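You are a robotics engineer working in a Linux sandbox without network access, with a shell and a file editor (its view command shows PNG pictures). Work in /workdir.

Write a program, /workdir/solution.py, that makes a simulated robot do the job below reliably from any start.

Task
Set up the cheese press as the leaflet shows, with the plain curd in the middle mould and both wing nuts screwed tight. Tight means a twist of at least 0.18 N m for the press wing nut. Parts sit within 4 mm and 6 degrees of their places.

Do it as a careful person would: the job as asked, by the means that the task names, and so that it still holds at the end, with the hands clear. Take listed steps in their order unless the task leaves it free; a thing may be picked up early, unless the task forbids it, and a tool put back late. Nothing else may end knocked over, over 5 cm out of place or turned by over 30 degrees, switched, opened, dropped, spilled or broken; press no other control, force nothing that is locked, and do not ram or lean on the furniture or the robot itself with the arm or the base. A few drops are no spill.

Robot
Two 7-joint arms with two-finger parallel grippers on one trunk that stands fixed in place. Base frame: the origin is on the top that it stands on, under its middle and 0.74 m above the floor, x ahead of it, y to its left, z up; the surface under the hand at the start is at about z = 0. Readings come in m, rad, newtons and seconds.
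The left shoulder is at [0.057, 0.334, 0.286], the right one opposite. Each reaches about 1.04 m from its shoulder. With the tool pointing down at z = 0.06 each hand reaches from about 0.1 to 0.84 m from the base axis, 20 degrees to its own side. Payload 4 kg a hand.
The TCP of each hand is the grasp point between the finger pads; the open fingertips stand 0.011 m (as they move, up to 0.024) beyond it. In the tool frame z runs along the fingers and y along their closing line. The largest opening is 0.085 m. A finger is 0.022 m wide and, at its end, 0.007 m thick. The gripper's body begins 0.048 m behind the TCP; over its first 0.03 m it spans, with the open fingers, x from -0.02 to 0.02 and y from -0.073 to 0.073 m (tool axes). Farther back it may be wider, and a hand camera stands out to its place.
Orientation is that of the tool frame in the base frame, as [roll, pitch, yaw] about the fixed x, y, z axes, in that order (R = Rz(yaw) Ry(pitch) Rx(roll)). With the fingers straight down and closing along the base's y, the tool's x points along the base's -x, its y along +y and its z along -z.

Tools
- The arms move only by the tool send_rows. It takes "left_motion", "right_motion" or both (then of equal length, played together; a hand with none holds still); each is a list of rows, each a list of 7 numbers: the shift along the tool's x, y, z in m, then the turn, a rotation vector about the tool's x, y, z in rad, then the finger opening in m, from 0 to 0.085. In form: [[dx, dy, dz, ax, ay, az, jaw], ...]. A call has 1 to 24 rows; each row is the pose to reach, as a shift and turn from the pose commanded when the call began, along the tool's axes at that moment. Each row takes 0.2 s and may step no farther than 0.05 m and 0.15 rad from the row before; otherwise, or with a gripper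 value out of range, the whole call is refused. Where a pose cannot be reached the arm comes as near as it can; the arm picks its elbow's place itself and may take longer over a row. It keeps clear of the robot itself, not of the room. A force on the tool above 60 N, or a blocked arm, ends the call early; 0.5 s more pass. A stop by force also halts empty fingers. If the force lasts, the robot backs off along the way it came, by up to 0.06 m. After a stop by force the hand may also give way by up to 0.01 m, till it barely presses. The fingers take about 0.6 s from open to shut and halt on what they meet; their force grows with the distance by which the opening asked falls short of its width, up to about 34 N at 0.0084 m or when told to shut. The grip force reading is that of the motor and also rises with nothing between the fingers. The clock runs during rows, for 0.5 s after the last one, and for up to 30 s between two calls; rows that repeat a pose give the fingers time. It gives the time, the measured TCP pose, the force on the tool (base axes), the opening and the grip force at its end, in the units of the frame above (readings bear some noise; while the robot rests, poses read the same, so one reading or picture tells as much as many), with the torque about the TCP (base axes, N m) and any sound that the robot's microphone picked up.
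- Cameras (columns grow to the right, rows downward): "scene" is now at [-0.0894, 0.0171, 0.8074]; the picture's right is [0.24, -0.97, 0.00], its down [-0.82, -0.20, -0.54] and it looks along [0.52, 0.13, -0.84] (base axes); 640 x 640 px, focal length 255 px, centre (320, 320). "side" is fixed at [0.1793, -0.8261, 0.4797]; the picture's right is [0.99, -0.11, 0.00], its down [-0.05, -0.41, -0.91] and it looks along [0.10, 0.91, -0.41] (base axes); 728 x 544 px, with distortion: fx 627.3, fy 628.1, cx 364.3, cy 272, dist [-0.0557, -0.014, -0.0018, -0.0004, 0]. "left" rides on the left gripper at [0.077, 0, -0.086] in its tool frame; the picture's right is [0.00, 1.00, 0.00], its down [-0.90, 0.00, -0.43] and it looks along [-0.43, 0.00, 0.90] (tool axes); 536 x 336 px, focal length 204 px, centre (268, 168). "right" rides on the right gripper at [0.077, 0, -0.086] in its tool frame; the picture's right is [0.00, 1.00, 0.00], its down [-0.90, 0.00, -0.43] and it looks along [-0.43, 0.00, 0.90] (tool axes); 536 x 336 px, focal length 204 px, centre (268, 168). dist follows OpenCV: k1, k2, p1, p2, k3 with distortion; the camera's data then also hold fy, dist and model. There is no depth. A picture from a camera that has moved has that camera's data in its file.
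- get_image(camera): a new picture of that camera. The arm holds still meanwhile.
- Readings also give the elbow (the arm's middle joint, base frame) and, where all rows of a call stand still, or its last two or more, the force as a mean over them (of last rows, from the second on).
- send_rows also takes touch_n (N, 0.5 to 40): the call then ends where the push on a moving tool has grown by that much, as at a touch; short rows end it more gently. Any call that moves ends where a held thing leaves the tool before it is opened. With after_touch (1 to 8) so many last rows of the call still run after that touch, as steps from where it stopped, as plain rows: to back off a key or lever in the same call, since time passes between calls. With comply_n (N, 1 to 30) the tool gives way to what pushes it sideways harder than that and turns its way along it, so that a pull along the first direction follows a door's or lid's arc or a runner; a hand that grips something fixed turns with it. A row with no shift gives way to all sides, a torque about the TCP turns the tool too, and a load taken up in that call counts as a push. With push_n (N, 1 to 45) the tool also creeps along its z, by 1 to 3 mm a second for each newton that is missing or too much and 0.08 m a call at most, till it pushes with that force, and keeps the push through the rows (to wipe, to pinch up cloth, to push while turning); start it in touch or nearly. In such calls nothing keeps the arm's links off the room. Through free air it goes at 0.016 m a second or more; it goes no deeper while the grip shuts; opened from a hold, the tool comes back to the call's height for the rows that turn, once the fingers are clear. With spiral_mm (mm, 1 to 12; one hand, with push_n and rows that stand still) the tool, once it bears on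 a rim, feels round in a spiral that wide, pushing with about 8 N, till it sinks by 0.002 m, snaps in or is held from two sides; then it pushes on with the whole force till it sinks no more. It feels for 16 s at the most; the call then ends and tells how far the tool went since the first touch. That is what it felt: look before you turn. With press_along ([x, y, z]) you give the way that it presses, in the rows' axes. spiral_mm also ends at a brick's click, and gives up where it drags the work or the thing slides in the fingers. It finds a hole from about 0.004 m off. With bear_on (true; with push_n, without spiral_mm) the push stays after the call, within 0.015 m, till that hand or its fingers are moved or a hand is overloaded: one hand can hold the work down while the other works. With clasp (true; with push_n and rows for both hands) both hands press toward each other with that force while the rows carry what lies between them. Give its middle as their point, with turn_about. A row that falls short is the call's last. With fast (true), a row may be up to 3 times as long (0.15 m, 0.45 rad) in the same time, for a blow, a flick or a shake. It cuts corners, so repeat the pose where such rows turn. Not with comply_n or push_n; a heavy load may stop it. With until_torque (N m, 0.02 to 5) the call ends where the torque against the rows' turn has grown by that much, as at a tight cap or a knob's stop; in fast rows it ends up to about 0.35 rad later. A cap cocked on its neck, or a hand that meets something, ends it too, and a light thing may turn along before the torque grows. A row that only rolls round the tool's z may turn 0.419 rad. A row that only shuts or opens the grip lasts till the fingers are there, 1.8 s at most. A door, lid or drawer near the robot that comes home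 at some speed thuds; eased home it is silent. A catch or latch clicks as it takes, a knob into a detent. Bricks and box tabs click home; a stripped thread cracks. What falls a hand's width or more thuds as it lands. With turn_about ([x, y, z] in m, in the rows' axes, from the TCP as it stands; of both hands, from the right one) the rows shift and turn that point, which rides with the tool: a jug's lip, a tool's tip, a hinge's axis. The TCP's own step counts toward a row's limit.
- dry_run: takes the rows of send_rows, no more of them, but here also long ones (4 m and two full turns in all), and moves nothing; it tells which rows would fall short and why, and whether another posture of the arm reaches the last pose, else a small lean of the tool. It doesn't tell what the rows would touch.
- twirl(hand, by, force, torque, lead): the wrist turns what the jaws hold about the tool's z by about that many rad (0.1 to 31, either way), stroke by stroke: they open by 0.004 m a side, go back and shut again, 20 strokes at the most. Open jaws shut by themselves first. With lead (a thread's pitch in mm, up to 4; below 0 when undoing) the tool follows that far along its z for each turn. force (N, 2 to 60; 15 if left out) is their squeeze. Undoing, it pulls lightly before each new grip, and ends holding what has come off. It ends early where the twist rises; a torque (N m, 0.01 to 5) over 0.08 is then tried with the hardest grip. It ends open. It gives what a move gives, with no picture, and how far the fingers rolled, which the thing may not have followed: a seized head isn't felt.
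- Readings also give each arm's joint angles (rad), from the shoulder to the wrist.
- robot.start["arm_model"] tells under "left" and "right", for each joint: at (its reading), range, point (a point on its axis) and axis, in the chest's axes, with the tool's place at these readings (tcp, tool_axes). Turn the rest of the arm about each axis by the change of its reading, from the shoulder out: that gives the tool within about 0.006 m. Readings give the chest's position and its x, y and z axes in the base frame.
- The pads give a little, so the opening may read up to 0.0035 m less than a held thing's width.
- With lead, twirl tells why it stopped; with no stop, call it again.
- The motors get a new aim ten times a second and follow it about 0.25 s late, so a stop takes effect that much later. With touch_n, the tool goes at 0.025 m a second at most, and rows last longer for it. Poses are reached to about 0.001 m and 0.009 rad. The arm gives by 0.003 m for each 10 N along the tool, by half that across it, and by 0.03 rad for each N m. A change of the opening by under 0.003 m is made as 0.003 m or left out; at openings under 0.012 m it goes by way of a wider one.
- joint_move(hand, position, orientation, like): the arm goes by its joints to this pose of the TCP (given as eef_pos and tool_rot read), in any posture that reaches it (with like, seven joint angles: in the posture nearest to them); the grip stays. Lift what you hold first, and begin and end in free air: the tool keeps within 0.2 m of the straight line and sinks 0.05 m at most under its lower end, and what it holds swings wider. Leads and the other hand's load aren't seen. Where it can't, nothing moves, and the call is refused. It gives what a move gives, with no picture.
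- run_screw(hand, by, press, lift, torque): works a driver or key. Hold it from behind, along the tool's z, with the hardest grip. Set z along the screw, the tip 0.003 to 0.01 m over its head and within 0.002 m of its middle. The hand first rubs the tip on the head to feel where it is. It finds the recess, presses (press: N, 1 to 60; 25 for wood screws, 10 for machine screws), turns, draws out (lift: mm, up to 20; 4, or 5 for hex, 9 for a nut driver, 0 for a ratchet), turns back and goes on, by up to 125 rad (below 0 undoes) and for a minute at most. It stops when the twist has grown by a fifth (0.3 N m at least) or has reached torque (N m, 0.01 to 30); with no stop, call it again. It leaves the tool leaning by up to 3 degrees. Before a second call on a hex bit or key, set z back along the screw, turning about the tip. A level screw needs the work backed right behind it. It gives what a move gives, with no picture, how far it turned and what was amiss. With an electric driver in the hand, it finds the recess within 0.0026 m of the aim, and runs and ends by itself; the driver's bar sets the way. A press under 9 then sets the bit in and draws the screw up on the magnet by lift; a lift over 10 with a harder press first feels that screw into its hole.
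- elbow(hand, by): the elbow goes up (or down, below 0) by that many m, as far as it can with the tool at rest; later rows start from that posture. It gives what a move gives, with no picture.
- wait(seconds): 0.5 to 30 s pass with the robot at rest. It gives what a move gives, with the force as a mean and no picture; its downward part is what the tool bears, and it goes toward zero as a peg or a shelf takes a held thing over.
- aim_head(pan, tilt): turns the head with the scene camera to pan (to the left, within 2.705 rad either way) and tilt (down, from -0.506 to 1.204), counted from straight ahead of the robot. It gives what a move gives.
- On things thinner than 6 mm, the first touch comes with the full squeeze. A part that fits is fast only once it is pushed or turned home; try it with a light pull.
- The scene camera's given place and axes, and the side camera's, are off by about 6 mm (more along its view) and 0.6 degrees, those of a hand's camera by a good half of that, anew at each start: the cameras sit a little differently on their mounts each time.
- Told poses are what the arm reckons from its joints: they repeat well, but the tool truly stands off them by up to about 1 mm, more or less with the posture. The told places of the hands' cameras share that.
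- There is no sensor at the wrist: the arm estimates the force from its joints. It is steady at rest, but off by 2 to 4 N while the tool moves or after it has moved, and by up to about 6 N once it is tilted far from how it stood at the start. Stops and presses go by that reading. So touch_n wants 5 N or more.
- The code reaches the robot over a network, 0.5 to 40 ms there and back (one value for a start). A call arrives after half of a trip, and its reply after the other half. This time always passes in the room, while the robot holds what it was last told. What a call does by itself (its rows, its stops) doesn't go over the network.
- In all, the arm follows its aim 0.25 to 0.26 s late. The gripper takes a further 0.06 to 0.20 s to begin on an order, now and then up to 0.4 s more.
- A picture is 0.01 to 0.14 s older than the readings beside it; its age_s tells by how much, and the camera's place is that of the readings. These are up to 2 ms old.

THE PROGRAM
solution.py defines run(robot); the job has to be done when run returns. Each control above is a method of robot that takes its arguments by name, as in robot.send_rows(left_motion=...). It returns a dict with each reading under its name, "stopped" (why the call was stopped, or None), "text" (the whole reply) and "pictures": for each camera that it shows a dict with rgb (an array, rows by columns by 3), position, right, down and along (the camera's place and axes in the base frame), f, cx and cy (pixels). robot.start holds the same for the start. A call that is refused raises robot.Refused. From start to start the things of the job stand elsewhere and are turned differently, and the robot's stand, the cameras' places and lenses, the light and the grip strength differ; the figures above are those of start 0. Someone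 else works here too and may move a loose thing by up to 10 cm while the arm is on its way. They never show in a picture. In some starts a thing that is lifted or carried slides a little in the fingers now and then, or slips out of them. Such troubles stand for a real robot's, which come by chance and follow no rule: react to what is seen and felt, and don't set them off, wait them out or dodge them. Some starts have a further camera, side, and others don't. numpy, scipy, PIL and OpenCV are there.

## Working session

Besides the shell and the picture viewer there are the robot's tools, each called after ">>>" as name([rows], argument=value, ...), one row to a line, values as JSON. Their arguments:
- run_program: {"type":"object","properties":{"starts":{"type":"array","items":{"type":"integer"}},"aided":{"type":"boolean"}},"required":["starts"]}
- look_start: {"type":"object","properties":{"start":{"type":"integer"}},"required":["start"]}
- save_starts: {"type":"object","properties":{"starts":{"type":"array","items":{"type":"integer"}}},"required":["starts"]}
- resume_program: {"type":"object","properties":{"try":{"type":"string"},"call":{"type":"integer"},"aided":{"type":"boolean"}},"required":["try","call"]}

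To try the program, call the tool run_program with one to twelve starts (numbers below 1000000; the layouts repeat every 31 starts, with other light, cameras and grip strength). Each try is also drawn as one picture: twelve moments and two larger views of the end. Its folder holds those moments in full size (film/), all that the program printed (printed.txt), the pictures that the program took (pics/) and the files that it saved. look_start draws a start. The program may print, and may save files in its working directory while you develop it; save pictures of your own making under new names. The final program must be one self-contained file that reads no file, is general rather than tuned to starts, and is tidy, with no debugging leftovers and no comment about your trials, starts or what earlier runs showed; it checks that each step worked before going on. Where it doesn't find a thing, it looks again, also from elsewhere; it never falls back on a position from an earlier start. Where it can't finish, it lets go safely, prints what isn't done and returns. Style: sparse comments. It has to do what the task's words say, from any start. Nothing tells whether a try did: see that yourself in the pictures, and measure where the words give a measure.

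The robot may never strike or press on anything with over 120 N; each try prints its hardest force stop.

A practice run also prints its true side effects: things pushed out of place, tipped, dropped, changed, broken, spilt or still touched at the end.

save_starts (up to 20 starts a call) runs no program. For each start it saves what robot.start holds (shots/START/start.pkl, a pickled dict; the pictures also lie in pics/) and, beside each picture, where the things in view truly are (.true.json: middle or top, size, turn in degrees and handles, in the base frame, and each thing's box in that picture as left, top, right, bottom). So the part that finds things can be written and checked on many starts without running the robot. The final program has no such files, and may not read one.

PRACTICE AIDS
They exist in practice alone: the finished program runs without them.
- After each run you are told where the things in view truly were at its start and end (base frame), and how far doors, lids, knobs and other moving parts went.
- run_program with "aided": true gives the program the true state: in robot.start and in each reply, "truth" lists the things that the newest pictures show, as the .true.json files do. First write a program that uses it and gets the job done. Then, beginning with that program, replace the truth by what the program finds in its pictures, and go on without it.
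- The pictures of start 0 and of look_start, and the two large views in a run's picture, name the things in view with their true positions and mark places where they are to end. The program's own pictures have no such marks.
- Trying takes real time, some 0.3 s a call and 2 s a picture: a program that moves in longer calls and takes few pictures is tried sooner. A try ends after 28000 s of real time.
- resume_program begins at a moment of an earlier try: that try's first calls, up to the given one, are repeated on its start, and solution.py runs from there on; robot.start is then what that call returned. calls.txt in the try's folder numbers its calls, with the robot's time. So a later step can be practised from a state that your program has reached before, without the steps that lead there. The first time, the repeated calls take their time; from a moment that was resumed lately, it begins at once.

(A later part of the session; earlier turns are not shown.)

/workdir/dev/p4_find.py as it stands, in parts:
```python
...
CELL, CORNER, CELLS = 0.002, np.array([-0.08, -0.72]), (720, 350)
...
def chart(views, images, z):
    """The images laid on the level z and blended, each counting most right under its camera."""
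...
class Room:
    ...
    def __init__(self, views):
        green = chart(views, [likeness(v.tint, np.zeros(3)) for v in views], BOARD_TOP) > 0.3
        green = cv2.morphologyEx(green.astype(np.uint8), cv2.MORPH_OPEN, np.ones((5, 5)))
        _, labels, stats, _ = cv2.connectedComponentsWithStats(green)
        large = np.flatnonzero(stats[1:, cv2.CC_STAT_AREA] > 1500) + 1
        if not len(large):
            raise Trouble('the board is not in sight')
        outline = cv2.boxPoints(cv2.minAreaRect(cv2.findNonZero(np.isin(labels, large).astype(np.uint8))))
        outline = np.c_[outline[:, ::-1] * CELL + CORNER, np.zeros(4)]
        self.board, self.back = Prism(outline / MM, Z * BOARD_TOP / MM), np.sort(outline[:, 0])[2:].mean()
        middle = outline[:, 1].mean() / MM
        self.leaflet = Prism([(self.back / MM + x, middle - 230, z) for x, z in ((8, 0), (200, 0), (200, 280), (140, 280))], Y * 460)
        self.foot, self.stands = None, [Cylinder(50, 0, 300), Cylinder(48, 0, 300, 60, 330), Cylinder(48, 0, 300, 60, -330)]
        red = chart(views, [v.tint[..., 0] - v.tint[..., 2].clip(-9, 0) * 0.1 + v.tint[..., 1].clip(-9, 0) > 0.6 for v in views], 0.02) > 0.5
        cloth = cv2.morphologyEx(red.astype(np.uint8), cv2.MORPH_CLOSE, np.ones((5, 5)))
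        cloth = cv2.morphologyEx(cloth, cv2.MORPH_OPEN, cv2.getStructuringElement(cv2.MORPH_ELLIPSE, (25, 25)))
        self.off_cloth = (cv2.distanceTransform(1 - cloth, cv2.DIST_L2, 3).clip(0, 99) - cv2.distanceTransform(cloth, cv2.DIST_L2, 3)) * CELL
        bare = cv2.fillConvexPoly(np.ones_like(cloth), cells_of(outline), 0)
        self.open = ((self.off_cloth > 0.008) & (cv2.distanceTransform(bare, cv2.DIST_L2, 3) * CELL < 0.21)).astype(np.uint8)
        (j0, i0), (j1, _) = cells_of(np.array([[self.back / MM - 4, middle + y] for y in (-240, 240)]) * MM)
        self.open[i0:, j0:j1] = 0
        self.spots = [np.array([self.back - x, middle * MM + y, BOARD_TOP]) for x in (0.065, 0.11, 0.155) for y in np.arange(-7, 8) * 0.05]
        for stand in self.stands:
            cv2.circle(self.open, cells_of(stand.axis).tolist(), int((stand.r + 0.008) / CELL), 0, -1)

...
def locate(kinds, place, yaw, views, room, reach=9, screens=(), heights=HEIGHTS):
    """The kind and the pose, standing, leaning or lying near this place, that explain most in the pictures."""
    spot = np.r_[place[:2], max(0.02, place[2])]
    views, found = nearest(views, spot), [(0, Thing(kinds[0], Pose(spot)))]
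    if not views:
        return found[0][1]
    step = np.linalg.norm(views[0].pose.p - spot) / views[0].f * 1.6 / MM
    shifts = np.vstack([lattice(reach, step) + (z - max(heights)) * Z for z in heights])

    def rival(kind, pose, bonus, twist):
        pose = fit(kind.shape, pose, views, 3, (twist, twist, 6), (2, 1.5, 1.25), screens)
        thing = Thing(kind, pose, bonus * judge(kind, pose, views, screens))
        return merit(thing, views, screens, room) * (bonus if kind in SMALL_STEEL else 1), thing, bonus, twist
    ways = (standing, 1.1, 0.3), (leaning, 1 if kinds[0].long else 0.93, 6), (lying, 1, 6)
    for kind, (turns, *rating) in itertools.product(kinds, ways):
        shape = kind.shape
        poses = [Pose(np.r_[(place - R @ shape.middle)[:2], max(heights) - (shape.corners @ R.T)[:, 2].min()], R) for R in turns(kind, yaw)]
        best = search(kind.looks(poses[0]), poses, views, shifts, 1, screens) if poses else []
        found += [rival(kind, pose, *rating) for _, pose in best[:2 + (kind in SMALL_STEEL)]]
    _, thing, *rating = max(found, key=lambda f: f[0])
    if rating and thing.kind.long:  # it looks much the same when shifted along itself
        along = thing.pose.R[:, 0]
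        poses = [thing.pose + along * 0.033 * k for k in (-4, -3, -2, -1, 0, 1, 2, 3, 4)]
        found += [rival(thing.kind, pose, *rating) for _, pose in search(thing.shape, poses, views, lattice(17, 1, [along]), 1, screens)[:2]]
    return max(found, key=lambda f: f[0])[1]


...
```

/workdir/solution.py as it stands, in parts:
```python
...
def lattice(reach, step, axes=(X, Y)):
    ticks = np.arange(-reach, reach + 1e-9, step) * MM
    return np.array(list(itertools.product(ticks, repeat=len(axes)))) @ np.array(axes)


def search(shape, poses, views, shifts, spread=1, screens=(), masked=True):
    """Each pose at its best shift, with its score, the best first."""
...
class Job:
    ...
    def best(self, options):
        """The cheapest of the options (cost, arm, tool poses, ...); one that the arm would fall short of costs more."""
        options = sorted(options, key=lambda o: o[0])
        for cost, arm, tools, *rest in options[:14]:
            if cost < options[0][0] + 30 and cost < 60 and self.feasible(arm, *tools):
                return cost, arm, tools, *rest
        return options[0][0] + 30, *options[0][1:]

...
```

```bash
cd /workdir && cat > /tmp/w/e2.py <<'EOF'
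from dev.ed import ed
ed('p4_find.py','''        red = chart(views, [v.tint[..., 0] - v.tint[..., 2].clip(-9, 0) * 0.1 + v.tint[..., 1].clip(-9, 0) > 0.6 for v in views], 0.02) > 0.5
''','''        redness = [v.tint[..., 0] - v.tint[..., 2].clip(-9, 0) * 0.1 + v.tint[..., 1].clip(-9, 0) for v in views]
        red = chart(views, [r > 0.6 for r in redness], 0.02) > 0.5
''')
ed('p4_find.py','''        self.off_cloth = (cv2.distanceTransform(1 - cloth, cv2.DIST_L2, 3).clip(0, 99) - cv2.distanceTransform(cloth, cv2.DIST_L2, 3)) * CELL
''','''        outside, inside = (cv2.distanceTransform(area, cv2.DIST_L2, 3) for area in (1 - cloth, cloth))
        self.off_cloth = (outside.clip(0, 99) - inside) * CELL
''')
ed('p4_find.py','''        found += [rival(thing.kind, pose, *rating) for _, pose in search(thing.shape, poses, views, lattice(17, 1, [along]), 1, screens)[:2]]
''','''        best = search(thing.shape, poses, views, lattice(17, 1, [along]), 1, screens)
        found += [rival(thing.kind, pose, *rating) for _, pose in best[:2]]
''')
EOF
./py /tmp/w/e2.py; sed -n 84,112p dev/p4_find.py; sed -n 226,248p dev/p4_find.py; ./mkfinal; python /tmp/w/lint.py; python -m pyflakes solution.py 2>&1 | head; head -30 solution.py; tail -30 solution.py
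```

```text
        green = chart(views, [likeness(v.tint, np.zeros(3)) for v in views], BOARD_TOP) > 0.3
        green = cv2.morphologyEx(green.astype(np.uint8), cv2.MORPH_OPEN, np.ones((5, 5)))
        _, labels, stats, _ = cv2.connectedComponentsWithStats(green)
        large = np.flatnonzero(stats[1:, cv2.CC_STAT_AREA] > 1500) + 1
        if not len(large):
            raise Trouble('the board is not in sight')
        outline = cv2.boxPoints(cv2.minAreaRect(cv2.findNonZero(np.isin(labels, large).astype(np.uint8))))
        outline = np.c_[outline[:, ::-1] * CELL + CORNER, np.zeros(4)]
        self.board, self.back = Prism(outline / MM, Z * BOARD_TOP / MM), np.sort(outline[:, 0])[2:].mean()
        middle = outline[:, 1].mean() / MM
        self.leaflet = Prism([(self.back / MM + x, middle - 230, z) for x, z in ((8, 0), (200, 0), (200, 280), (140, 280))], Y * 460)
        self.foot, self.stands = None, [Cylinder(50, 0, 300), Cylinder(48, 0, 300, 60, 330), Cylinder(48, 0, 300, 60, -330)]
        redness = [v.tint[..., 0] - v.tint[..., 2].clip(-9, 0) * 0.1 + v.tint[..., 1].clip(-9, 0) for v in views]
        red = chart(views, [r > 0.6 for r in redness], 0.02) > 0.5
        cloth = cv2.morphologyEx(red.astype(np.uint8), cv2.MORPH_CLOSE, np.ones((5, 5)))
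        cloth = cv2.morphologyEx(cloth, cv2.MORPH_OPEN, cv2.getStructuringElement(cv2.MORPH_ELLIPSE, (25, 25)))
        outside, inside = (cv2.distanceTransform(area, cv2.DIST_L2, 3) for area in (1 - cloth, cloth))
        self.off_cloth = (outside.clip(0, 99) - inside) * CELL
        bare = cv2.fillConvexPoly(np.ones_like(cloth), cells_of(outline), 0)
        self.open = ((self.off_cloth > 0.008) & (cv2.distanceTransform(bare, cv2.DIST_L2, 3) * CELL < 0.21)).astype(np.uint8)
        (j0, i0), (j1, _) = cells_of(np.array([[self.back / MM - 4, middle + y] for y in (-240, 240)]) * MM)
        self.open[i0:, j0:j1] = 0
        self.spots = [np.array([self.back - x, middle * MM + y, BOARD_TOP]) for x in (0.065, 0.11, 0.155) for y in np.arange(-7, 8) * 0.05]
        for stand in self.stands:
            cv2.circle(self.open, cells_of(stand.axis).tolist(), int((stand.r + 0.008) / CELL), 0, -1)

    def level(self, points):
        """The height of the table, the board or the foot of the press under the points."""
        flat = points * (1, 1, 0)
    shifts = np.vstack([lattice(reach, step) + (z - max(heights)) * Z for z in heights])

    def rival(kind, pose, bonus, twist):
        pose = fit(kind.shape, pose, views, 3, (twist, twist, 6), (2, 1.5, 1.25), screens)
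        thing = Thing(kind, pose, bonus * judge(kind, pose, views, screens))
        return merit(thing, views, screens, room) * (bonus if kind in SMALL_STEEL else 1), thing, bonus, twist
    ways = (standing, 1.1, 0.3), (leaning, 1 if kinds[0].long else 0.93, 6), (lying, 1, 6)
    for kind, (turns, *rating) in itertools.product(kinds, ways):
        shape = kind.shape
        poses = [Pose(np.r_[(place - R @ shape.middle)[:2], max(heights) - (shape.corners @ R.T)[:, 2].min()], R) for R in turns(kind, yaw)]
        best = search(kind.looks(poses[0]), poses, views, shifts, 1, screens) if poses else []
        found += [rival(kind, pose, *rating) for _, pose in best[:2 + (kind in SMALL_STEEL)]]
    _, thing, *rating = max(found, key=lambda f: f[0])
    if rating and thing.kind.long:  # it looks much the same when shifted along itself
        along = thing.pose.R[:, 0]
        poses = [thing.pose + along * 0.033 * k for k in (-4, -3, -2, -1, 0, 1, 2, 3, 4)]
        best = search(thing.shape, poses, views, lattice(17, 1, [along]), 1, screens)
        found += [rival(thing.kind, pose, *rating) for _, pose in best[:2]]
    return max(found, key=lambda f: f[0])[1]


def detect(wanted, views, others, room, strictness=1):
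    """Looks for the wanted kinds (one entry a piece) clear of the other things; the large ones come first."""
2083 solution.py
long lines []
debug words []
unused local outline {'gap', 'eye'}
unused local lying {'yaw'}
python3.13: No module named pyflakes
"""Assembles the cheese press: pan, plate, moulds, curds, followers, bars, springs, washers and wing nuts."""
import contextlib
import copy
import functools
import itertools

import cv2
import numpy as np
from scipy.spatial.transform import Rotation

MM = 1e-3
DEG = np.pi / 180
X, Y, Z = np.eye(3)


class Trouble(Exception):
    """A step didn't work."""


class Short(Trouble):
    """The arm can't get there."""


class Slip(Trouble):
    """The part is no longer in the fingers."""


# ---------------------------------------------------------------- poses

def unit(v):
    def assemble(self):
        for kind, base, *place in STEPS[len(self.fitted) - 1:]:
            seat = Seat(kind, self.fitted[base], *place)
            if kind is WOOD_BAR:  # it is going to cover the moulds
                self.upset = self.arms[0]
            thing = self.insist(lambda: self.try_seat(seat), f'the {kind.name} and the parts after it are not in place')
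            thing.seat, thing.misses, thing.drags, self.regrips, self.searches = seat, 0, 0, 0, 0
            self.loose.remove(thing)
            self.fitted.append(thing)
        self.tighten()

    def withdraw(self):
        for arm in self.arms:
            for _ in range(3):
                with contextlib.suppress(Trouble):
                    if np.linalg.norm(arm.tool.p - arm.home.p) > 0.05:
                        self.cross(arm, arm.home, None)
                    break
            else:
                print(f'The {arm.name} hand is not withdrawn')


def run(robot):
    job = Job(robot)
    try:
        job.begin()
        job.assemble()
    except Trouble as trouble:
        print('Not finished:', trouble)
    job.withdraw()
```

```bash
cd /workdir && grep -n "def inside\|def outside\|redness" solution.py; grep -n "\bnote(\|\bsnap(\|checkpoint(\|count_picture" solution.py; cp -r dev dev_060; cp solution.py solution_060.py
```

```text
603:        redness = [v.tint[..., 0] - v.tint[..., 2].clip(-9, 0) * 0.1 + v.tint[..., 1].clip(-9, 0) for v in views]
604:        red = chart(views, [r > 0.6 for r in redness], 0.02) > 0.5
```

>>> run_program(starts=[3068,3069,3070,3071,3072,3073,3074,3075,3076,3077,3078,3088])

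```text
start 3068: the program ran to its end; ended at 1915 s after 1386 calls; force stops 0; side effects: none; picture: runs/060_start3068/film.png
truly, at the start (base frame, m): cheese press foot middle [0.38, 0.0, 0.088], turned -90.0 degrees; whey pan middle [0.495, 0.275, 0.014], turned -90.0 degrees; draining plate middle [0.384, 0.302, 0.016], turned 93.0 degrees; cheese mould middle [0.495, -0.21, 0.03], turned -90.0 degrees; chilli curd middle [0.415, -0.295, 0.021], turned -90.0 degrees; cheese follower middle [0.365, -0.221, 0.024], turned 111.0 degrees; cheese mould middle [0.495, -0.295, 0.03], turned -90.0 degrees; plain curd middle [0.424, -0.387, 0.021], turned -176.0 degrees; cheese follower middle [0.335, -0.295, 0.024], turned -90.0 degrees; cheese mould middle [0.508, -0.391, 0.03], turned 22.0 degrees; herb curd middle [0.469, -0.14, 0.021], turned -168.0 degrees; cheese follower middle [0.335, -0.38, 0.024], turned -90.0 degrees; wooden press bar middle [0.312, 0.27, 0.025], turned -90.0 degrees; red press bar middle [0.252, 0.27, 0.022], turned -90.0 degrees; press spring middle [0.169, -0.079, 0.012], turned 44.0 degrees; brass press washer middle [0.255, -0.196, 0.017], turned -90.0 degrees
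truly, at the end (base frame, m): cheese press foot middle [0.38, 0.0, 0.088], turned -90.0 degrees; whey pan middle [0.38, 0.0, 0.037], turned -90.0 degrees; draining plate middle [0.38, 0.002, 0.043], turned 90.0 degrees; cheese mould middle [0.38, 0.069, 0.069], turned -61.0 degrees; chilli curd middle [0.379, 0.07, 0.065], turned -79.0 degrees; cheese follower middle [0.38, 0.069, 0.093], turned 139.0 degrees; cheese mould middle [0.38, 0.003, 0.069], turned -45.0 degrees; plain curd middle [0.38, 0.004, 0.064], turned -131.0 degrees; cheese follower middle [0.38, -0.064, 0.093], turned 67.0 degrees; cheese mould middle [0.38, -0.064, 0.069], turned 68.0 degrees; herb curd middle [0.379, -0.064, 0.064], turned -151.0 degrees; cheese follower middle [0.381, 0.003, 0.093], turned -30.0 degrees; wooden press bar middle [0.38, 0.001, 0.116], turned -90.0 degrees; red press bar middle [0.38, 0.0, 0.151], turned -90.0 degrees; press spring middle [0.379, -0.127, 0.135], turned 12.0 degrees; brass press washer middle [0.381, 0.128, 0.158], turned -60.0 degrees

start 3069: the program ran to its end; ended at 2353 s after 1332 calls; force stops 0; side effects: none; picture: runs/060_start3069/film.png
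truly, at the start (base frame, m): cheese press foot middle [0.38, 0.1, 0.088], turned -90.0 degrees; whey pan middle [0.495, 0.375, 0.014], turned -90.0 degrees; draining plate middle [0.365, 0.468, 0.016], turned 106.0 degrees; cheese mould middle [0.434, -0.1, 0.03], turned 43.0 degrees; chilli curd middle [0.415, -0.195, 0.021], turned -90.0 degrees; cheese follower middle [0.335, -0.11, 0.024], turned -90.0 degrees; cheese mould middle [0.495, -0.195, 0.03], turned -90.0 degrees; plain curd middle [0.407, -0.338, 0.018], turned -106.0 degrees; cheese follower middle [0.18, -0.035, 0.016], turned -32.0 degrees; cheese mould middle [0.488, -0.29, 0.03], turned -17.0 degrees; herb curd middle [0.498, 0.06, 0.021], turned -129.0 degrees; cheese follower middle [0.318, -0.272, 0.024], turned 141.0 degrees; wooden press bar middle [0.181, 0.334, 0.007], turned 80.0 degrees; red press bar middle [0.252, 0.37, 0.022], turned -90.0 degrees; press spring middle [0.209, 0.032, 0.012], turned 117.0 degrees; brass press washer middle [0.255, -0.096, 0.017], turned -90.0 degrees
truly, at the end (base frame, m): cheese press foot middle [0.38, 0.1, 0.088], turned -90.0 degrees; whey pan middle [0.379, 0.1, 0.038], turned -90.0 degrees; draining plate middle [0.378, 0.101, 0.044], turned 90.0 degrees; cheese mould middle [0.378, 0.167, 0.07], turned 28.0 degrees; chilli curd middle [0.378, 0.166, 0.065], turned -80.0 degrees; cheese follower middle [0.335, -0.11, 0.024], turned -90.0 degrees; cheese mould middle [0.379, 0.101, 0.07], turned -60.0 degrees; plain curd middle [0.379, 0.102, 0.065], turned -79.0 degrees; cheese follower middle [0.18, -0.035, 0.016], turned -32.0 degrees; cheese mould middle [0.378, 0.034, 0.07], turned 13.0 degrees; herb curd middle [0.498, 0.06, 0.021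], turned -129.0 degrees; cheese follower middle [0.318, -0.272, 0.024], turned 141.0 degrees; wooden press bar middle [0.181, 0.334, 0.007], turned 80.0 degrees; red press bar middle [0.252, 0.37, 0.022], turned -90.0 degrees; press spring middle [0.209, 0.032, 0.012], turned 117.0 degrees; brass press washer middle [0.255, -0.096, 0.017], turned -90.0 degrees
Not finished: the plain curd and the parts after it are not in place

start 3070: the program ran to its end; ended at 1673 s after 1231 calls; force stops 0; side effects: none; picture: runs/060_start3070/film.png
truly, at the start (base frame, m): cheese press foot middle [0.38, 0.0, 0.088], turned -90.0 degrees; whey pan middle [0.495, 0.275, 0.014], turned -90.0 degrees; draining plate middle [0.415, 0.271, 0.016], turned 92.0 degrees; cheese mould middle [0.489, -0.186, 0.03], turned 59.0 degrees; chilli curd middle [0.399, -0.267, 0.021], turned -2.0 degrees; cheese follower middle [0.335, -0.21, 0.024], turned -90.0 degrees; cheese mould middle [0.495, -0.295, 0.03], turned -90.0 degrees; plain curd middle [0.406, -0.435, 0.019], turned 93.0 degrees; cheese follower middle [0.146, -0.198, 0.016], turned 41.0 degrees; cheese mould middle [0.495, -0.38, 0.03], turned -90.0 degrees; herb curd middle [0.415, -0.21, 0.021], turned -90.0 degrees; cheese follower middle [0.31, -0.29, 0.024], turned -156.0 degrees; wooden press bar middle [0.312, 0.27, 0.025], turned -90.0 degrees; red press bar middle [0.252, 0.27, 0.022], turned -90.0 degrees; press spring middle [0.161, 0.002, 0.012], turned 82.0 degrees; brass press washer middle [0.255, -0.196, 0.017], turned -90.0 degrees
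truly, at the end (base frame, m): cheese press foot middle [0.379, 0.0, 0.088], turned -90.0 degrees; whey pan middle [0.379, 0.001, 0.037], turned 90.0 degrees; draining plate middle [0.379, 0.002, 0.043], turned 90.0 degrees; cheese mould middle [0.379, 0.069, 0.069], turned 89.0 degrees; chilli curd middle [0.379, 0.071, 0.065], turned 15.0 degrees; cheese follower middle [0.379, 0.068, 0.093], turned -60.0 degrees; cheese mould middle [0.379, 0.002, 0.069], turned -45.0 degrees; plain curd middle [0.379, 0.003, 0.064], turned -175.0 degrees; cheese follower middle [0.379, -0.063, 0.093], turned 71.0 degrees; cheese mould middle [0.379, -0.063, 0.069], turned -45.0 degrees; herb curd middle [0.379, -0.064, 0.064], turned -81.0 degrees; cheese follower middle [0.38, 0.003, 0.093], turned -126.0 degrees; wooden press bar middle [0.379, 0.0, 0.116], turned -90.0 degrees; red press bar middle [0.38, 0.0, 0.151], turned -90.0 degrees; press spring middle [0.379, -0.127, 0.135], turned 52.0 degrees; brass press washer middle [0.381, 0.128, 0.158], turned -81.0 degrees

start 3071: the program ran to its end; ended at 1680 s after 1225 calls; force stops 0; side effects: none; picture: runs/060_start3071/film.png
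truly, at the start (base frame, m): cheese press foot middle [0.38, 0.0, 0.088], turned -90.0 degrees; whey pan middle [0.495, 0.275, 0.014], turned -90.0 degrees; draining plate middle [0.405, 0.29, 0.016], turned -90.0 degrees; cheese mould middle [0.495, -0.21, 0.03], turned -90.0 degrees; chilli curd middle [0.415, -0.295, 0.021], turned -90.0 degrees; cheese follower middle [0.484, -0.009, 0.024], turned -43.0 degrees; cheese mould middle [0.495, -0.295, 0.03], turned -90.0 degrees; plain curd middle [0.415, -0.38, 0.021], turned -90.0 degrees; cheese follower middle [0.335, -0.295, 0.024], turned -90.0 degrees; cheese mould middle [0.487, -0.427, 0.03], turned 77.0 degrees; herb curd middle [0.352, -0.221, 0.021], turned 88.0 degrees; cheese follower middle [0.322, -0.418, 0.024], turned 52.0 degrees; wooden press bar middle [0.312, 0.27, 0.025], turned -90.0 degrees; red press bar middle [0.252, 0.27, 0.022], turned -90.0 degrees; press spring middle [0.123, 0.028, 0.012], turned -29.0 degrees; brass press washer middle [0.255, -0.196, 0.017], turned -90.0 degrees
truly, at the end (base frame, m): cheese press foot middle [0.38, 0.0, 0.088], turned -90.0 degrees; whey pan middle [0.38, -0.001, 0.037], turned -90.0 degrees; draining plate middle [0.38, -0.002, 0.043], turned -90.0 degrees; cheese mould middle [0.38, 0.064, 0.069], turned -60.0 degrees; chilli curd middle [0.379, 0.064, 0.065], turned -57.0 degrees; cheese follower middle [0.38, 0.064, 0.094], turned -43.0 degrees; cheese mould middle [0.38, -0.003, 0.069], turned -45.0 degrees; plain curd middle [0.381, -0.004, 0.064], turned -49.0 degrees; cheese follower middle [0.381, -0.003, 0.093], turned -45.0 degrees; cheese mould middle [0.38, -0.068, 0.069], turned 122.0 degrees; herb curd middle [0.379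, -0.068, 0.064], turned 88.0 degrees; cheese follower middle [0.38, -0.068, 0.093], turned 67.0 degrees; wooden press bar middle [0.38, 0.001, 0.116], turned -90.0 degrees; red press bar middle [0.38, 0.0, 0.151], turned -90.0 degrees; press spring middle [0.38, -0.129, 0.135], turned -66.0 degrees; brass press washer middle [0.381, 0.128, 0.158], turned -61.0 degrees

start 3072: the program ran to its end; ended at 1719 s after 1198 calls; force stops 0; side effects: none; picture: runs/060_start3072/film.png
truly, at the start (base frame, m): cheese press foot middle [0.38, 0.0, 0.088], turned -90.0 degrees; whey pan middle [0.495, 0.275, 0.014], turned -90.0 degrees; draining plate middle [0.405, 0.29, 0.016], turned -90.0 degrees; cheese mould middle [0.495, -0.21, 0.03], turned -90.0 degrees; chilli curd middle [0.404, -0.272, 0.021], turned 119.0 degrees; cheese follower middle [0.335, -0.21, 0.024], turned -90.0 degrees; cheese mould middle [0.495, -0.295, 0.03], turned -90.0 degrees; plain curd middle [0.423, -0.367, 0.021], turned -36.0 degrees; cheese follower middle [0.335, -0.295, 0.024], turned -90.0 degrees; cheese mould middle [0.495, -0.38, 0.03], turned -90.0 degrees; herb curd middle [0.415, -0.21, 0.021], turned -90.0 degrees; cheese follower middle [0.345, -0.375, 0.024], turned 175.0 degrees; wooden press bar middle [0.312, 0.27, 0.025], turned -90.0 degrees; red press bar middle [0.252, 0.27, 0.022], turned -90.0 degrees; press spring middle [0.151, -0.09, 0.012], turned -65.0 degrees; brass press washer middle [0.255, -0.196, 0.017], turned -90.0 degrees
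truly, at the end (base frame, m): cheese press foot middle [0.38, 0.0, 0.088], turned -90.0 degrees; whey pan middle [0.38, 0.0, 0.037], turned -90.0 degrees; draining plate middle [0.381, 0.0, 0.043], turned -90.0 degrees; cheese mould middle [0.381, 0.067, 0.069], turned -60.0 degrees; chilli curd middle [0.38, 0.067, 0.064], turned 134.0 degrees; cheese follower middle [0.382, -0.066, 0.093], turned -76.0 degrees; cheese mould middle [0.382, 0.001, 0.069], turned -45.0 degrees; plain curd middle [0.382, 0.001, 0.064], turned -5.0 degrees; cheese follower middle [0.38, 0.067, 0.093], turned -45.0 degrees; cheese mould middle [0.382, -0.065, 0.069], turned -60.0 degrees; herb curd middle [0.383, -0.064, 0.064], turned -83.0 degrees; cheese follower middle [0.382, 0.001, 0.093], turned -124.0 degrees; wooden press bar middle [0.38, 0.0, 0.116], turned -90.0 degrees; red press bar middle [0.379, 0.0, 0.151], turned -90.0 degrees; brass press washer middle [0.381, 0.128, 0.158], turned -60.0 degrees; brass press washer middle [0.38, -0.128, 0.156], turned -76.0 degrees

start 3073: the program ran to its end; ended at 1616 s after 1157 calls; force stops 0; side effects: none; picture: runs/060_start3073/film.png
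truly, at the start (base frame, m): cheese press foot middle [0.38, 0.0, 0.088], turned -90.0 degrees; whey pan middle [0.495, 0.275, 0.014], turned -90.0 degrees; draining plate middle [0.391, 0.269, 0.016], turned 103.0 degrees; cheese mould middle [0.495, -0.21, 0.03], turned -90.0 degrees; chilli curd middle [0.415, -0.295, 0.021], turned -90.0 degrees; cheese follower middle [0.335, -0.21, 0.024], turned -90.0 degrees; cheese mould middle [0.495, -0.295, 0.03], turned -90.0 degrees; plain curd middle [0.415, -0.38, 0.021], turned -90.0 degrees; cheese follower middle [0.116, -0.169, 0.016], turned -62.0 degrees; cheese mould middle [0.495, -0.38, 0.03], turned -90.0 degrees; herb curd middle [0.415, -0.21, 0.021], turned -90.0 degrees; cheese follower middle [0.316, -0.41, 0.024], turned -65.0 degrees; wooden press bar middle [0.194, 0.253, 0.011], turned -96.0 degrees; red press bar middle [0.252, 0.27, 0.022], turned -90.0 degrees; press spring middle [0.204, 0.034, 0.012], turned -5.0 degrees; brass press washer middle [0.255, -0.196, 0.017], turned -90.0 degrees
truly, at the end (base frame, m): cheese press foot middle [0.38, 0.0, 0.088], turned -90.0 degrees; whey pan middle [0.381, 0.001, 0.037], turned -90.0 degrees; draining plate middle [0.381, 0.0, 0.043], turned 90.0 degrees; cheese mould middle [0.381, 0.066, 0.069], turned -59.0 degrees; chilli curd middle [0.379, 0.066, 0.065], turned -56.0 degrees; cheese follower middle [0.38, 0.066, 0.094], turned -60.0 degrees; cheese mould middle [0.381, 0.001, 0.069], turned -45.0 degrees; plain curd middle [0.381, 0.001, 0.064], turned -51.0 degrees; cheese follower middle [0.381, 0.001, 0.093], turned -17.0 degrees; cheese mould middle [0.381, -0.067, 0.069], turned -45.0 degrees; herb curd middle [0.382, -0.065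, 0.064], turned -81.0 degrees; cheese follower middle [0.381, -0.066, 0.093], turned -50.0 degrees; wooden press bar middle [0.378, 0.0, 0.116], turned -90.0 degrees; red press bar middle [0.379, -0.001, 0.151], turned -90.0 degrees; press spring middle [0.381, 0.127, 0.136], turned 64.0 degrees; brass press washer middle [0.381, 0.128, 0.158], turned -60.0 degrees

start 3074: the program ran to its end; ended at 1597 s after 1141 calls; force stops 0; side effects: none; picture: runs/060_start3074/film.png
truly, at the start (base frame, m): cheese press foot middle [0.38, 0.0, 0.088], turned -90.0 degrees; whey pan middle [0.495, 0.275, 0.014], turned -90.0 degrees; draining plate middle [0.405, 0.29, 0.016], turned -90.0 degrees; cheese mould middle [0.494, -0.191, 0.03], turned 139.0 degrees; chilli curd middle [0.403, -0.324, 0.021], turned -136.0 degrees; cheese follower middle [0.479, -0.09, 0.024], turned 76.0 degrees; cheese mould middle [0.495, -0.295, 0.03], turned -90.0 degrees; plain curd middle [0.419, -0.435, 0.019], turned 99.0 degrees; cheese follower middle [0.317, -0.236, 0.024], turned 83.0 degrees; cheese mould middle [0.54, -0.437, 0.026], turned 118.0 degrees; herb curd middle [0.415, -0.21, 0.021], turned -90.0 degrees; cheese follower middle [0.332, -0.437, 0.022], turned -33.0 degrees; wooden press bar middle [0.312, 0.329, 0.023], turned 89.0 degrees; red press bar middle [0.252, 0.27, 0.022], turned -90.0 degrees; press spring middle [0.192, -0.036, 0.012], turned -95.0 degrees; brass press washer middle [0.255, -0.196, 0.017], turned -90.0 degrees
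truly, at the end (base frame, m): cheese press foot middle [0.38, 0.0, 0.088], turned -90.0 degrees; whey pan middle [0.381, 0.0, 0.037], turned -90.0 degrees; draining plate middle [0.381, 0.001, 0.043], turned -90.0 degrees; cheese mould middle [0.381, 0.067, 0.069], turned 168.0 degrees; chilli curd middle [0.381, 0.066, 0.065], turned -102.0 degrees; cheese follower middle [0.381, 0.067, 0.094], turned 90.0 degrees; cheese mould middle [0.381, 0.001, 0.069], turned -45.0 degrees; plain curd middle [0.382, 0.001, 0.064], turned -166.0 degrees; cheese follower middle [0.382, 0.002, 0.093], turned 113.0 degrees; cheese mould middle [0.38, -0.065, 0.069], turned 179.0 degrees; herb curd middle [0.381, -0.065, 0.064], turned -79.0 degrees; cheese follower middle [0.379, -0.065, 0.093], turned 56.0 degrees; wooden press bar middle [0.381, 0.001, 0.116], turned 90.0 degrees; red press bar middle [0.381, 0.0, 0.151], turned -90.0 degrees; press spring middle [0.38, -0.127, 0.135], turned -122.0 degrees; brass press washer middle [0.381, 0.128, 0.158], turned -59.0 degrees

start 3075: the program ran to its end; ended at 2109 s after 1436 calls; force stops 0; side effects: none; picture: runs/060_start3075/film.png
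truly, at the start (base frame, m): cheese press foot middle [0.38, 0.0, 0.088], turned -90.0 degrees; whey pan middle [0.495, 0.275, 0.014], turned -90.0 degrees; draining plate middle [0.405, 0.29, 0.016], turned -90.0 degrees; cheese mould middle [0.501, -0.181, 0.03], turned 34.0 degrees; chilli curd middle [0.428, -0.279, 0.021], turned 85.0 degrees; cheese follower middle [0.335, -0.21, 0.024], turned -90.0 degrees; cheese mould middle [0.495, -0.295, 0.03], turned -90.0 degrees; plain curd middle [0.424, -0.412, 0.021], turned 60.0 degrees; cheese follower middle [0.348, -0.29, 0.024], turned 35.0 degrees; cheese mould middle [0.493, -0.446, 0.026], turned -92.0 degrees; herb curd middle [0.415, -0.21, 0.021], turned -90.0 degrees; cheese follower middle [0.307, -0.424, 0.024], turned 78.0 degrees; wooden press bar middle [0.312, 0.27, 0.025], turned -90.0 degrees; red press bar middle [0.252, 0.27, 0.022], turned -90.0 degrees; press spring middle [0.123, -0.029, 0.012], turned -152.0 degrees; brass press washer middle [0.255, -0.196, 0.017], turned -90.0 degrees
truly, at the end (base frame, m): cheese press foot middle [0.38, 0.0, 0.088], turned -90.0 degrees; whey pan middle [0.38, -0.001, 0.037], turned -90.0 degrees; draining plate middle [0.38, -0.002, 0.043], turned -90.0 degrees; cheese mould middle [0.381, 0.064, 0.069], turned 64.0 degrees; chilli curd middle [0.381, 0.065, 0.065], turned 117.0 degrees; cheese follower middle [0.381, 0.064, 0.094], turned -60.0 degrees; cheese mould middle [0.38, -0.001, 0.069], turned -75.0 degrees; plain curd middle [0.378, 0.0, 0.064], turned 103.0 degrees; cheese follower middle [0.38, -0.001, 0.093], turned 64.0 degrees; cheese mould middle [0.381, -0.068, 0.069], turned -17.0 degrees; herb curd middle [0.382, -0.066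, 0.064], turned -79.0 degrees; cheese follower middle [0.381, -0.067, 0.093], turned 93.0 degrees; wooden press bar middle [0.381, 0.0, 0.116], turned -90.0 degrees; red press bar middle [0.38, 0.0, 0.151], turned -90.0 degrees; press spring middle [0.38, -0.127, 0.135], turned 173.0 degrees; brass press washer middle [0.381, 0.127, 0.158], turned -60.0 degrees

start 3076: the program ran to its end; ended at 1475 s after 830 calls; force stops 0; side effects: none; picture: runs/060_start3076/film.png
truly, at the start (base frame, m): cheese press foot middle [0.38, 0.0, 0.088], turned -90.0 degrees; whey pan middle [0.494, 0.343, 0.014], turned 91.0 degrees; draining plate middle [0.405, 0.29, 0.016], turned -90.0 degrees; cheese mould middle [0.485, -0.154, 0.03], turned 112.0 degrees; chilli curd middle [0.423, -0.279, 0.021], turned 7.0 degrees; cheese follower middle [0.335, -0.21, 0.024], turned -90.0 degrees; cheese mould middle [0.511, -0.263, 0.03], turned -142.0 degrees; plain curd middle [0.311, -0.439, 0.018], turned -120.0 degrees; cheese follower middle [0.341, -0.338, 0.024], turned 175.0 degrees; cheese mould middle [0.532, -0.347, 0.03], turned 1.0 degrees; herb curd middle [0.415, -0.21, 0.021], turned -90.0 degrees; cheese follower middle [0.128, -0.138, 0.016], turned 10.0 degrees; wooden press bar middle [0.197, 0.25, 0.007], turned -87.0 degrees; red press bar middle [0.252, 0.27, 0.022], turned -90.0 degrees; press spring middle [0.202, 0.009, 0.012], turned 72.0 degrees; brass press washer middle [0.255, -0.196, 0.017], turned -90.0 degrees
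truly, at the end (base frame, m): cheese press foot middle [0.38, 0.0, 0.088], turned -90.0 degrees; whey pan middle [0.38, 0.0, 0.038], turned 90.0 degrees; draining plate middle [0.275, 0.018, 0.02], turned -85.0 degrees; cheese mould middle [0.485, -0.154, 0.03], turned 112.0 degrees; chilli curd middle [0.423, -0.279, 0.021], turned 7.0 degrees; cheese follower middle [0.335, -0.21, 0.024], turned -90.0 degrees; cheese mould middle [0.511, -0.263, 0.03], turned -142.0 degrees; plain curd middle [0.311, -0.439, 0.018], turned -120.0 degrees; cheese follower middle [0.341, -0.338, 0.024], turned 175.0 degrees; cheese mould middle [0.532, -0.347, 0.03], turned 1.0 degrees; herb curd middle [0.415, -0.21, 0.021], turned -90.0 degrees; cheese follower middle [0.128, -0.138, 0.016], turned 10.0 degrees; wooden press bar middle [0.197, 0.25, 0.007], turned -87.0 degrees; red press bar middle [0.252, 0.27, 0.022], turned -90.0 degrees; press spring middle [0.202, 0.009, 0.012], turned 72.0 degrees; brass press washer middle [0.255, -0.196, 0.017], turned -90.0 degrees
Not finished: the draining plate and the parts after it are not in place

start 3077: the program ran to its end; ended at 1537 s after 1126 calls; force stops 0; side effects: none; picture: runs/060_start3077/film.png
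truly, at the start (base frame, m): cheese press foot middle [0.38, 0.0, 0.088], turned -90.0 degrees; whey pan middle [0.495, 0.275, 0.014], turned -90.0 degrees; draining plate middle [0.405, 0.29, 0.016], turned -90.0 degrees; cheese mould middle [0.495, -0.21, 0.03], turned -90.0 degrees; chilli curd middle [0.415, -0.295, 0.021], turned -90.0 degrees; cheese follower middle [0.335, -0.21, 0.024], turned -90.0 degrees; cheese mould middle [0.495, -0.295, 0.03], turned -90.0 degrees; plain curd middle [0.415, -0.38, 0.021], turned -90.0 degrees; cheese follower middle [0.328, -0.278, 0.024], turned -53.0 degrees; cheese mould middle [0.481, -0.365, 0.03], turned 179.0 degrees; herb curd middle [0.407, -0.221, 0.021], turned 46.0 degrees; cheese follower middle [0.072, -0.127, 0.016], turned 81.0 degrees; wooden press bar middle [0.312, 0.27, 0.025], turned -90.0 degrees; red press bar middle [0.252, 0.27, 0.022], turned -90.0 degrees; press spring middle [0.129, -0.012, 0.012], turned 111.0 degrees; brass press washer middle [0.255, -0.196, 0.017], turned -90.0 degrees
truly, at the end (base frame, m): cheese press foot middle [0.38, 0.0, 0.088], turned -90.0 degrees; whey pan middle [0.38, 0.0, 0.037], turned -90.0 degrees; draining plate middle [0.38, -0.001, 0.043], turned -90.0 degrees; cheese mould middle [0.38, 0.065, 0.069], turned -60.0 degrees; chilli curd middle [0.38, 0.065, 0.064], turned -79.0 degrees; cheese follower middle [0.38, 0.065, 0.093], turned -60.0 degrees; cheese mould middle [0.38, -0.002, 0.069], turned -45.0 degrees; plain curd middle [0.379, -0.001, 0.064], turned -50.0 degrees; cheese follower middle [0.38, -0.001, 0.093], turned -23.0 degrees; cheese mould middle [0.38, -0.066, 0.069], turned -136.0 degrees; herb curd middle [0.379, -0.065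, 0.064], turned 35.0 degrees; cheese follower middle [0.38, -0.066, 0.093], turned 68.0 degrees; wooden press bar middle [0.38, 0.0, 0.116], turned -90.0 degrees; red press bar middle [0.381, 0.0, 0.151], turned -90.0 degrees; press spring middle [0.38, 0.127, 0.136], turned 158.0 degrees; brass press washer middle [0.38, 0.127, 0.158], turned -60.0 degrees

start 3078: the program ran to its end; ended at 1911 s after 1325 calls; force stops 0; side effects: none; picture: runs/060_start3078/film.png
truly, at the start (base frame, m): cheese press foot middle [0.38, 0.0, 0.088], turned -90.0 degrees; whey pan middle [0.495, 0.275, 0.014], turned -90.0 degrees; draining plate middle [0.405, 0.29, 0.016], turned -90.0 degrees; cheese mould middle [0.494, -0.174, 0.03], turned -166.0 degrees; chilli curd middle [0.415, -0.295, 0.021], turned -90.0 degrees; cheese follower middle [0.335, -0.21, 0.024], turned -90.0 degrees; cheese mould middle [0.495, -0.295, 0.03], turned -90.0 degrees; plain curd middle [0.424, -0.403, 0.021], turned 150.0 degrees; cheese follower middle [0.35, -0.273, 0.024], turned -13.0 degrees; cheese mould middle [0.495, -0.38, 0.03], turned -90.0 degrees; herb curd middle [0.415, -0.21, 0.021], turned -90.0 degrees; cheese follower middle [0.319, -0.378, 0.024], turned 25.0 degrees; wooden press bar middle [0.312, 0.27, 0.025], turned -90.0 degrees; red press bar middle [0.252, 0.27, 0.022], turned -90.0 degrees; press spring middle [0.232, -0.03, 0.02], turned 147.0 degrees; brass press washer middle [0.255, -0.196, 0.017], turned -90.0 degrees
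truly, at the end (base frame, m): cheese press foot middle [0.38, 0.0, 0.088], turned -90.0 degrees; whey pan middle [0.38, 0.0, 0.037], turned -90.0 degrees; draining plate middle [0.38, 0.001, 0.043], turned -90.0 degrees; cheese mould middle [0.38, 0.067, 0.069], turned -136.0 degrees; chilli curd middle [0.379, 0.066, 0.065], turned -56.0 degrees; cheese follower middle [0.381, 0.067, 0.093], turned -60.0 degrees; cheese mould middle [0.381, 0.001, 0.069], turned -45.0 degrees; plain curd middle [0.38, 0.001, 0.064], turned -165.0 degrees; cheese follower middle [0.381, 0.0, 0.093], turned 17.0 degrees; cheese mould middle [0.381, -0.065, 0.069], turned -45.0 degrees; herb curd middle [0.382, -0.063, 0.064], turned -78.0 degrees; cheese follower middle [0.382, -0.064, 0.093], turned 25.0 degrees; wooden press bar middle [0.38, 0.0, 0.116], turned -90.0 degrees; red press bar middle [0.38, 0.0, 0.151], turned -90.0 degrees; press spring middle [0.38, 0.128, 0.136], turned 176.0 degrees; brass press washer middle [0.381, 0.128, 0.158], turned -61.0 degrees

start 3088: the program ran to its end; ended at 2032 s after 1451 calls; force stops 0; side effects: none; picture: runs/060_start3088/film.png
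truly, at the start (base frame, m): cheese press foot middle [0.33, 0.0, 0.088], turned -90.0 degrees; whey pan middle [0.445, 0.275, 0.014], turned -90.0 degrees; draining plate middle [0.355, 0.29, 0.016], turned -90.0 degrees; cheese mould middle [0.439, -0.171, 0.03], turned -134.0 degrees; chilli curd middle [0.365, -0.295, 0.021], turned -90.0 degrees; cheese follower middle [0.36, -0.223, 0.024], turned 68.0 degrees; cheese mould middle [0.445, -0.295, 0.03], turned -90.0 degrees; plain curd middle [0.295, -0.416, 0.021], turned 124.0 degrees; cheese follower middle [0.085, -0.238, 0.016], turned 32.0 degrees; cheese mould middle [0.469, -0.4, 0.03], turned 40.0 degrees; herb curd middle [0.439, -0.038, 0.021], turned -78.0 degrees; cheese follower middle [0.097, -0.156, 0.016], turned 134.0 degrees; wooden press bar middle [0.141, 0.301, 0.007], turned -89.0 degrees; red press bar middle [0.202, 0.27, 0.022], turned -90.0 degrees; press spring middle [0.199, -0.073, 0.02], turned 130.0 degrees; brass press washer middle [0.205, -0.196, 0.017], turned -90.0 degrees
truly, at the end (base frame, m): cheese press foot middle [0.33, 0.0, 0.088], turned -90.0 degrees; whey pan middle [0.33, 0.001, 0.037], turned 90.0 degrees; draining plate middle [0.33, 0.002, 0.043], turned -90.0 degrees; cheese mould middle [0.33, 0.069, 0.069], turned -104.0 degrees; chilli curd middle [0.329, 0.068, 0.065], turned -79.0 degrees; cheese follower middle [0.328, 0.068, 0.093], turned 101.0 degrees; cheese mould middle [0.329, 0.003, 0.069], turned -45.0 degrees; plain curd middle [0.329, 0.004, 0.064], turned 167.0 degrees; cheese follower middle [0.329, -0.063, 0.093], turned 61.0 degrees; cheese mould middle [0.329, -0.064, 0.069], turned 85.0 degrees; herb curd middle [0.33, -0.064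, 0.064], turned -82.0 degrees; cheese follower middle [0.328, 0.003, 0.093], turned 164.0 degrees; wooden press bar middle [0.33, 0.001, 0.116], turned -90.0 degrees; red press bar middle [0.33, 0.0, 0.151], turned -90.0 degrees; press spring middle [0.331, 0.129, 0.136], turned -173.0 degrees; brass press washer middle [0.331, 0.128, 0.158], turned -53.0 degrees
```

```bash
cd /workdir; ls runs/060_start3069 runs/060_start3076; cat runs/060_start3069/printed.txt runs/060_start3076/printed.txt; wc -l runs/060_start3069/calls.txt; head -5 runs/060_start3069/calls.txt; ls runs/060_start3069/pics | wc -l; cat mk; sed -n 30,80p dev/x_dev.py
```

```text
runs/060_start3069:
calls.txt
film
film.png
pics
printed.txt
solution.py

runs/060_start3076:
calls.txt
film
film.png
pics
printed.txt
solution.py
Not finished: the plain curd and the parts after it are not in place
Not finished: the draining plate and the parts after it are not in place
1332 runs/060_start3069/calls.txt
1 1.8 s send_rows
2 3.3 s send_rows
3 5.5 s joint_move
4 10.3 s joint_move
5 13.4 s send_rows
506
#!/bin/bash
# mk [extra files]; env R=run/stateN.pkl resumes
cd /workdir; files=$(python -c "
import glob,os
print(' '.join(sorted(glob.glob('dev/p[0-9]*.py'),key=lambda f:float('0.'+os.path.basename(f)[1:].split('_')[0]))))")
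cat $files "$@" > solution.py; [ -n "$R" ] && sed -i "s|^RESUME = None|RESUME = '$R'|" solution.py; python -m py_compile solution.py && wc -l solution.py
    gzip.open('state%d.pkl' % _D['calls'], 'wb').write(pickle.dumps(d))
def _mk(cls, dd):
    b = object.__new__(cls); b.__dict__.update(dd); return b
def restore(job, path=None):
    path = path or RESUME
    if not path: return False
    d = pickle.loads(gzip.open('/workdir/runs/' + path).read()); by = {k.name: k for k in KINDS}
    th = lambda t: Thing(by[t[0]], Pose(t[1], t[2]), t[3])
    job.loose, job.fitted = [th(t) for t in d['loose']], [th(t) for t in d['fitted']]
    job.foot = job.fitted[0]; job.room = _mk(Room, d['room']); job.room.off_cloth = job.room.off_cloth.astype(np.float32)
    job.room.foot = job.foot
    for t, (kind, base, *place) in zip(job.fitted[1:], STEPS): t.seat = Seat(kind, job.fitted[base], *place)
    job.room.board, job.room.leaflet = _mk(Prism, d['bodies']['board']), _mk(Prism, d['bodies']['leaflet'])
    job.room.stands = [_mk(Cylinder, b) for b in d['bodies']['stands']]
    for a, (m, w, jaw, held, grip) in zip(job.arms, d['arms']):
        a.mount, a.white, a.jaw, a.held, a.grip = Pose(*m), w, jaw, None if held is None else job.loose[held], grip and Pose(*grip)
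    job.room.__dict__.setdefault('spots', [np.array([job.room.back - x, job.foot.pose.p[1] + y, BOARD_TOP]) for x in (0.065, 0.11, 0.155) for y in np.arange(-7, 8) * 0.05]); job.turners = [job.arms[n == 'right'] for n in d.get('turners', [])]
    job.goal = d['goal'] and Pose(*d['goal'])
    _D['calls'] = int(path.split('state')[1].split('.')[0])
    return True
class _Spy:
    def __init__(s, r): s.r = r; s.start = r.start; s.Refused = r.Refused
    def __getattr__(s, k):
        def f(**kw):
            if time.time() - _T0 > _CAP: note('CAPPED'); print('CAPPED'); raise SystemExit
            r = getattr(s.r, k)(**kw); _D['calls'] += 1
            _D['t'] = r.get('time_s', _D['t'])
            if r.get('sound') or r.get('sounds') or ' heard' in r.get('text', ''): note('   SOUND', r.get('sound') or r.get('sounds') or r['text'][r['text'].find('heard') - 30:][:140])
            return r
        return f
_begin = Job.begin
Job.begin = lambda job: restore(job) or _begin(job)
_run = run
def run(robot):
    global _T0
    _T0 = time.time()
    try:
        _run(_Spy(robot))
    except SystemExit: pass
    except Exception:
        note(traceback.format_exc()); print(traceback.format_exc()[-300:])
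    finally:
        note('end t', _D['t']); pickle.dump(_D['snaps'], open('snaps.pkl', 'wb'))
```

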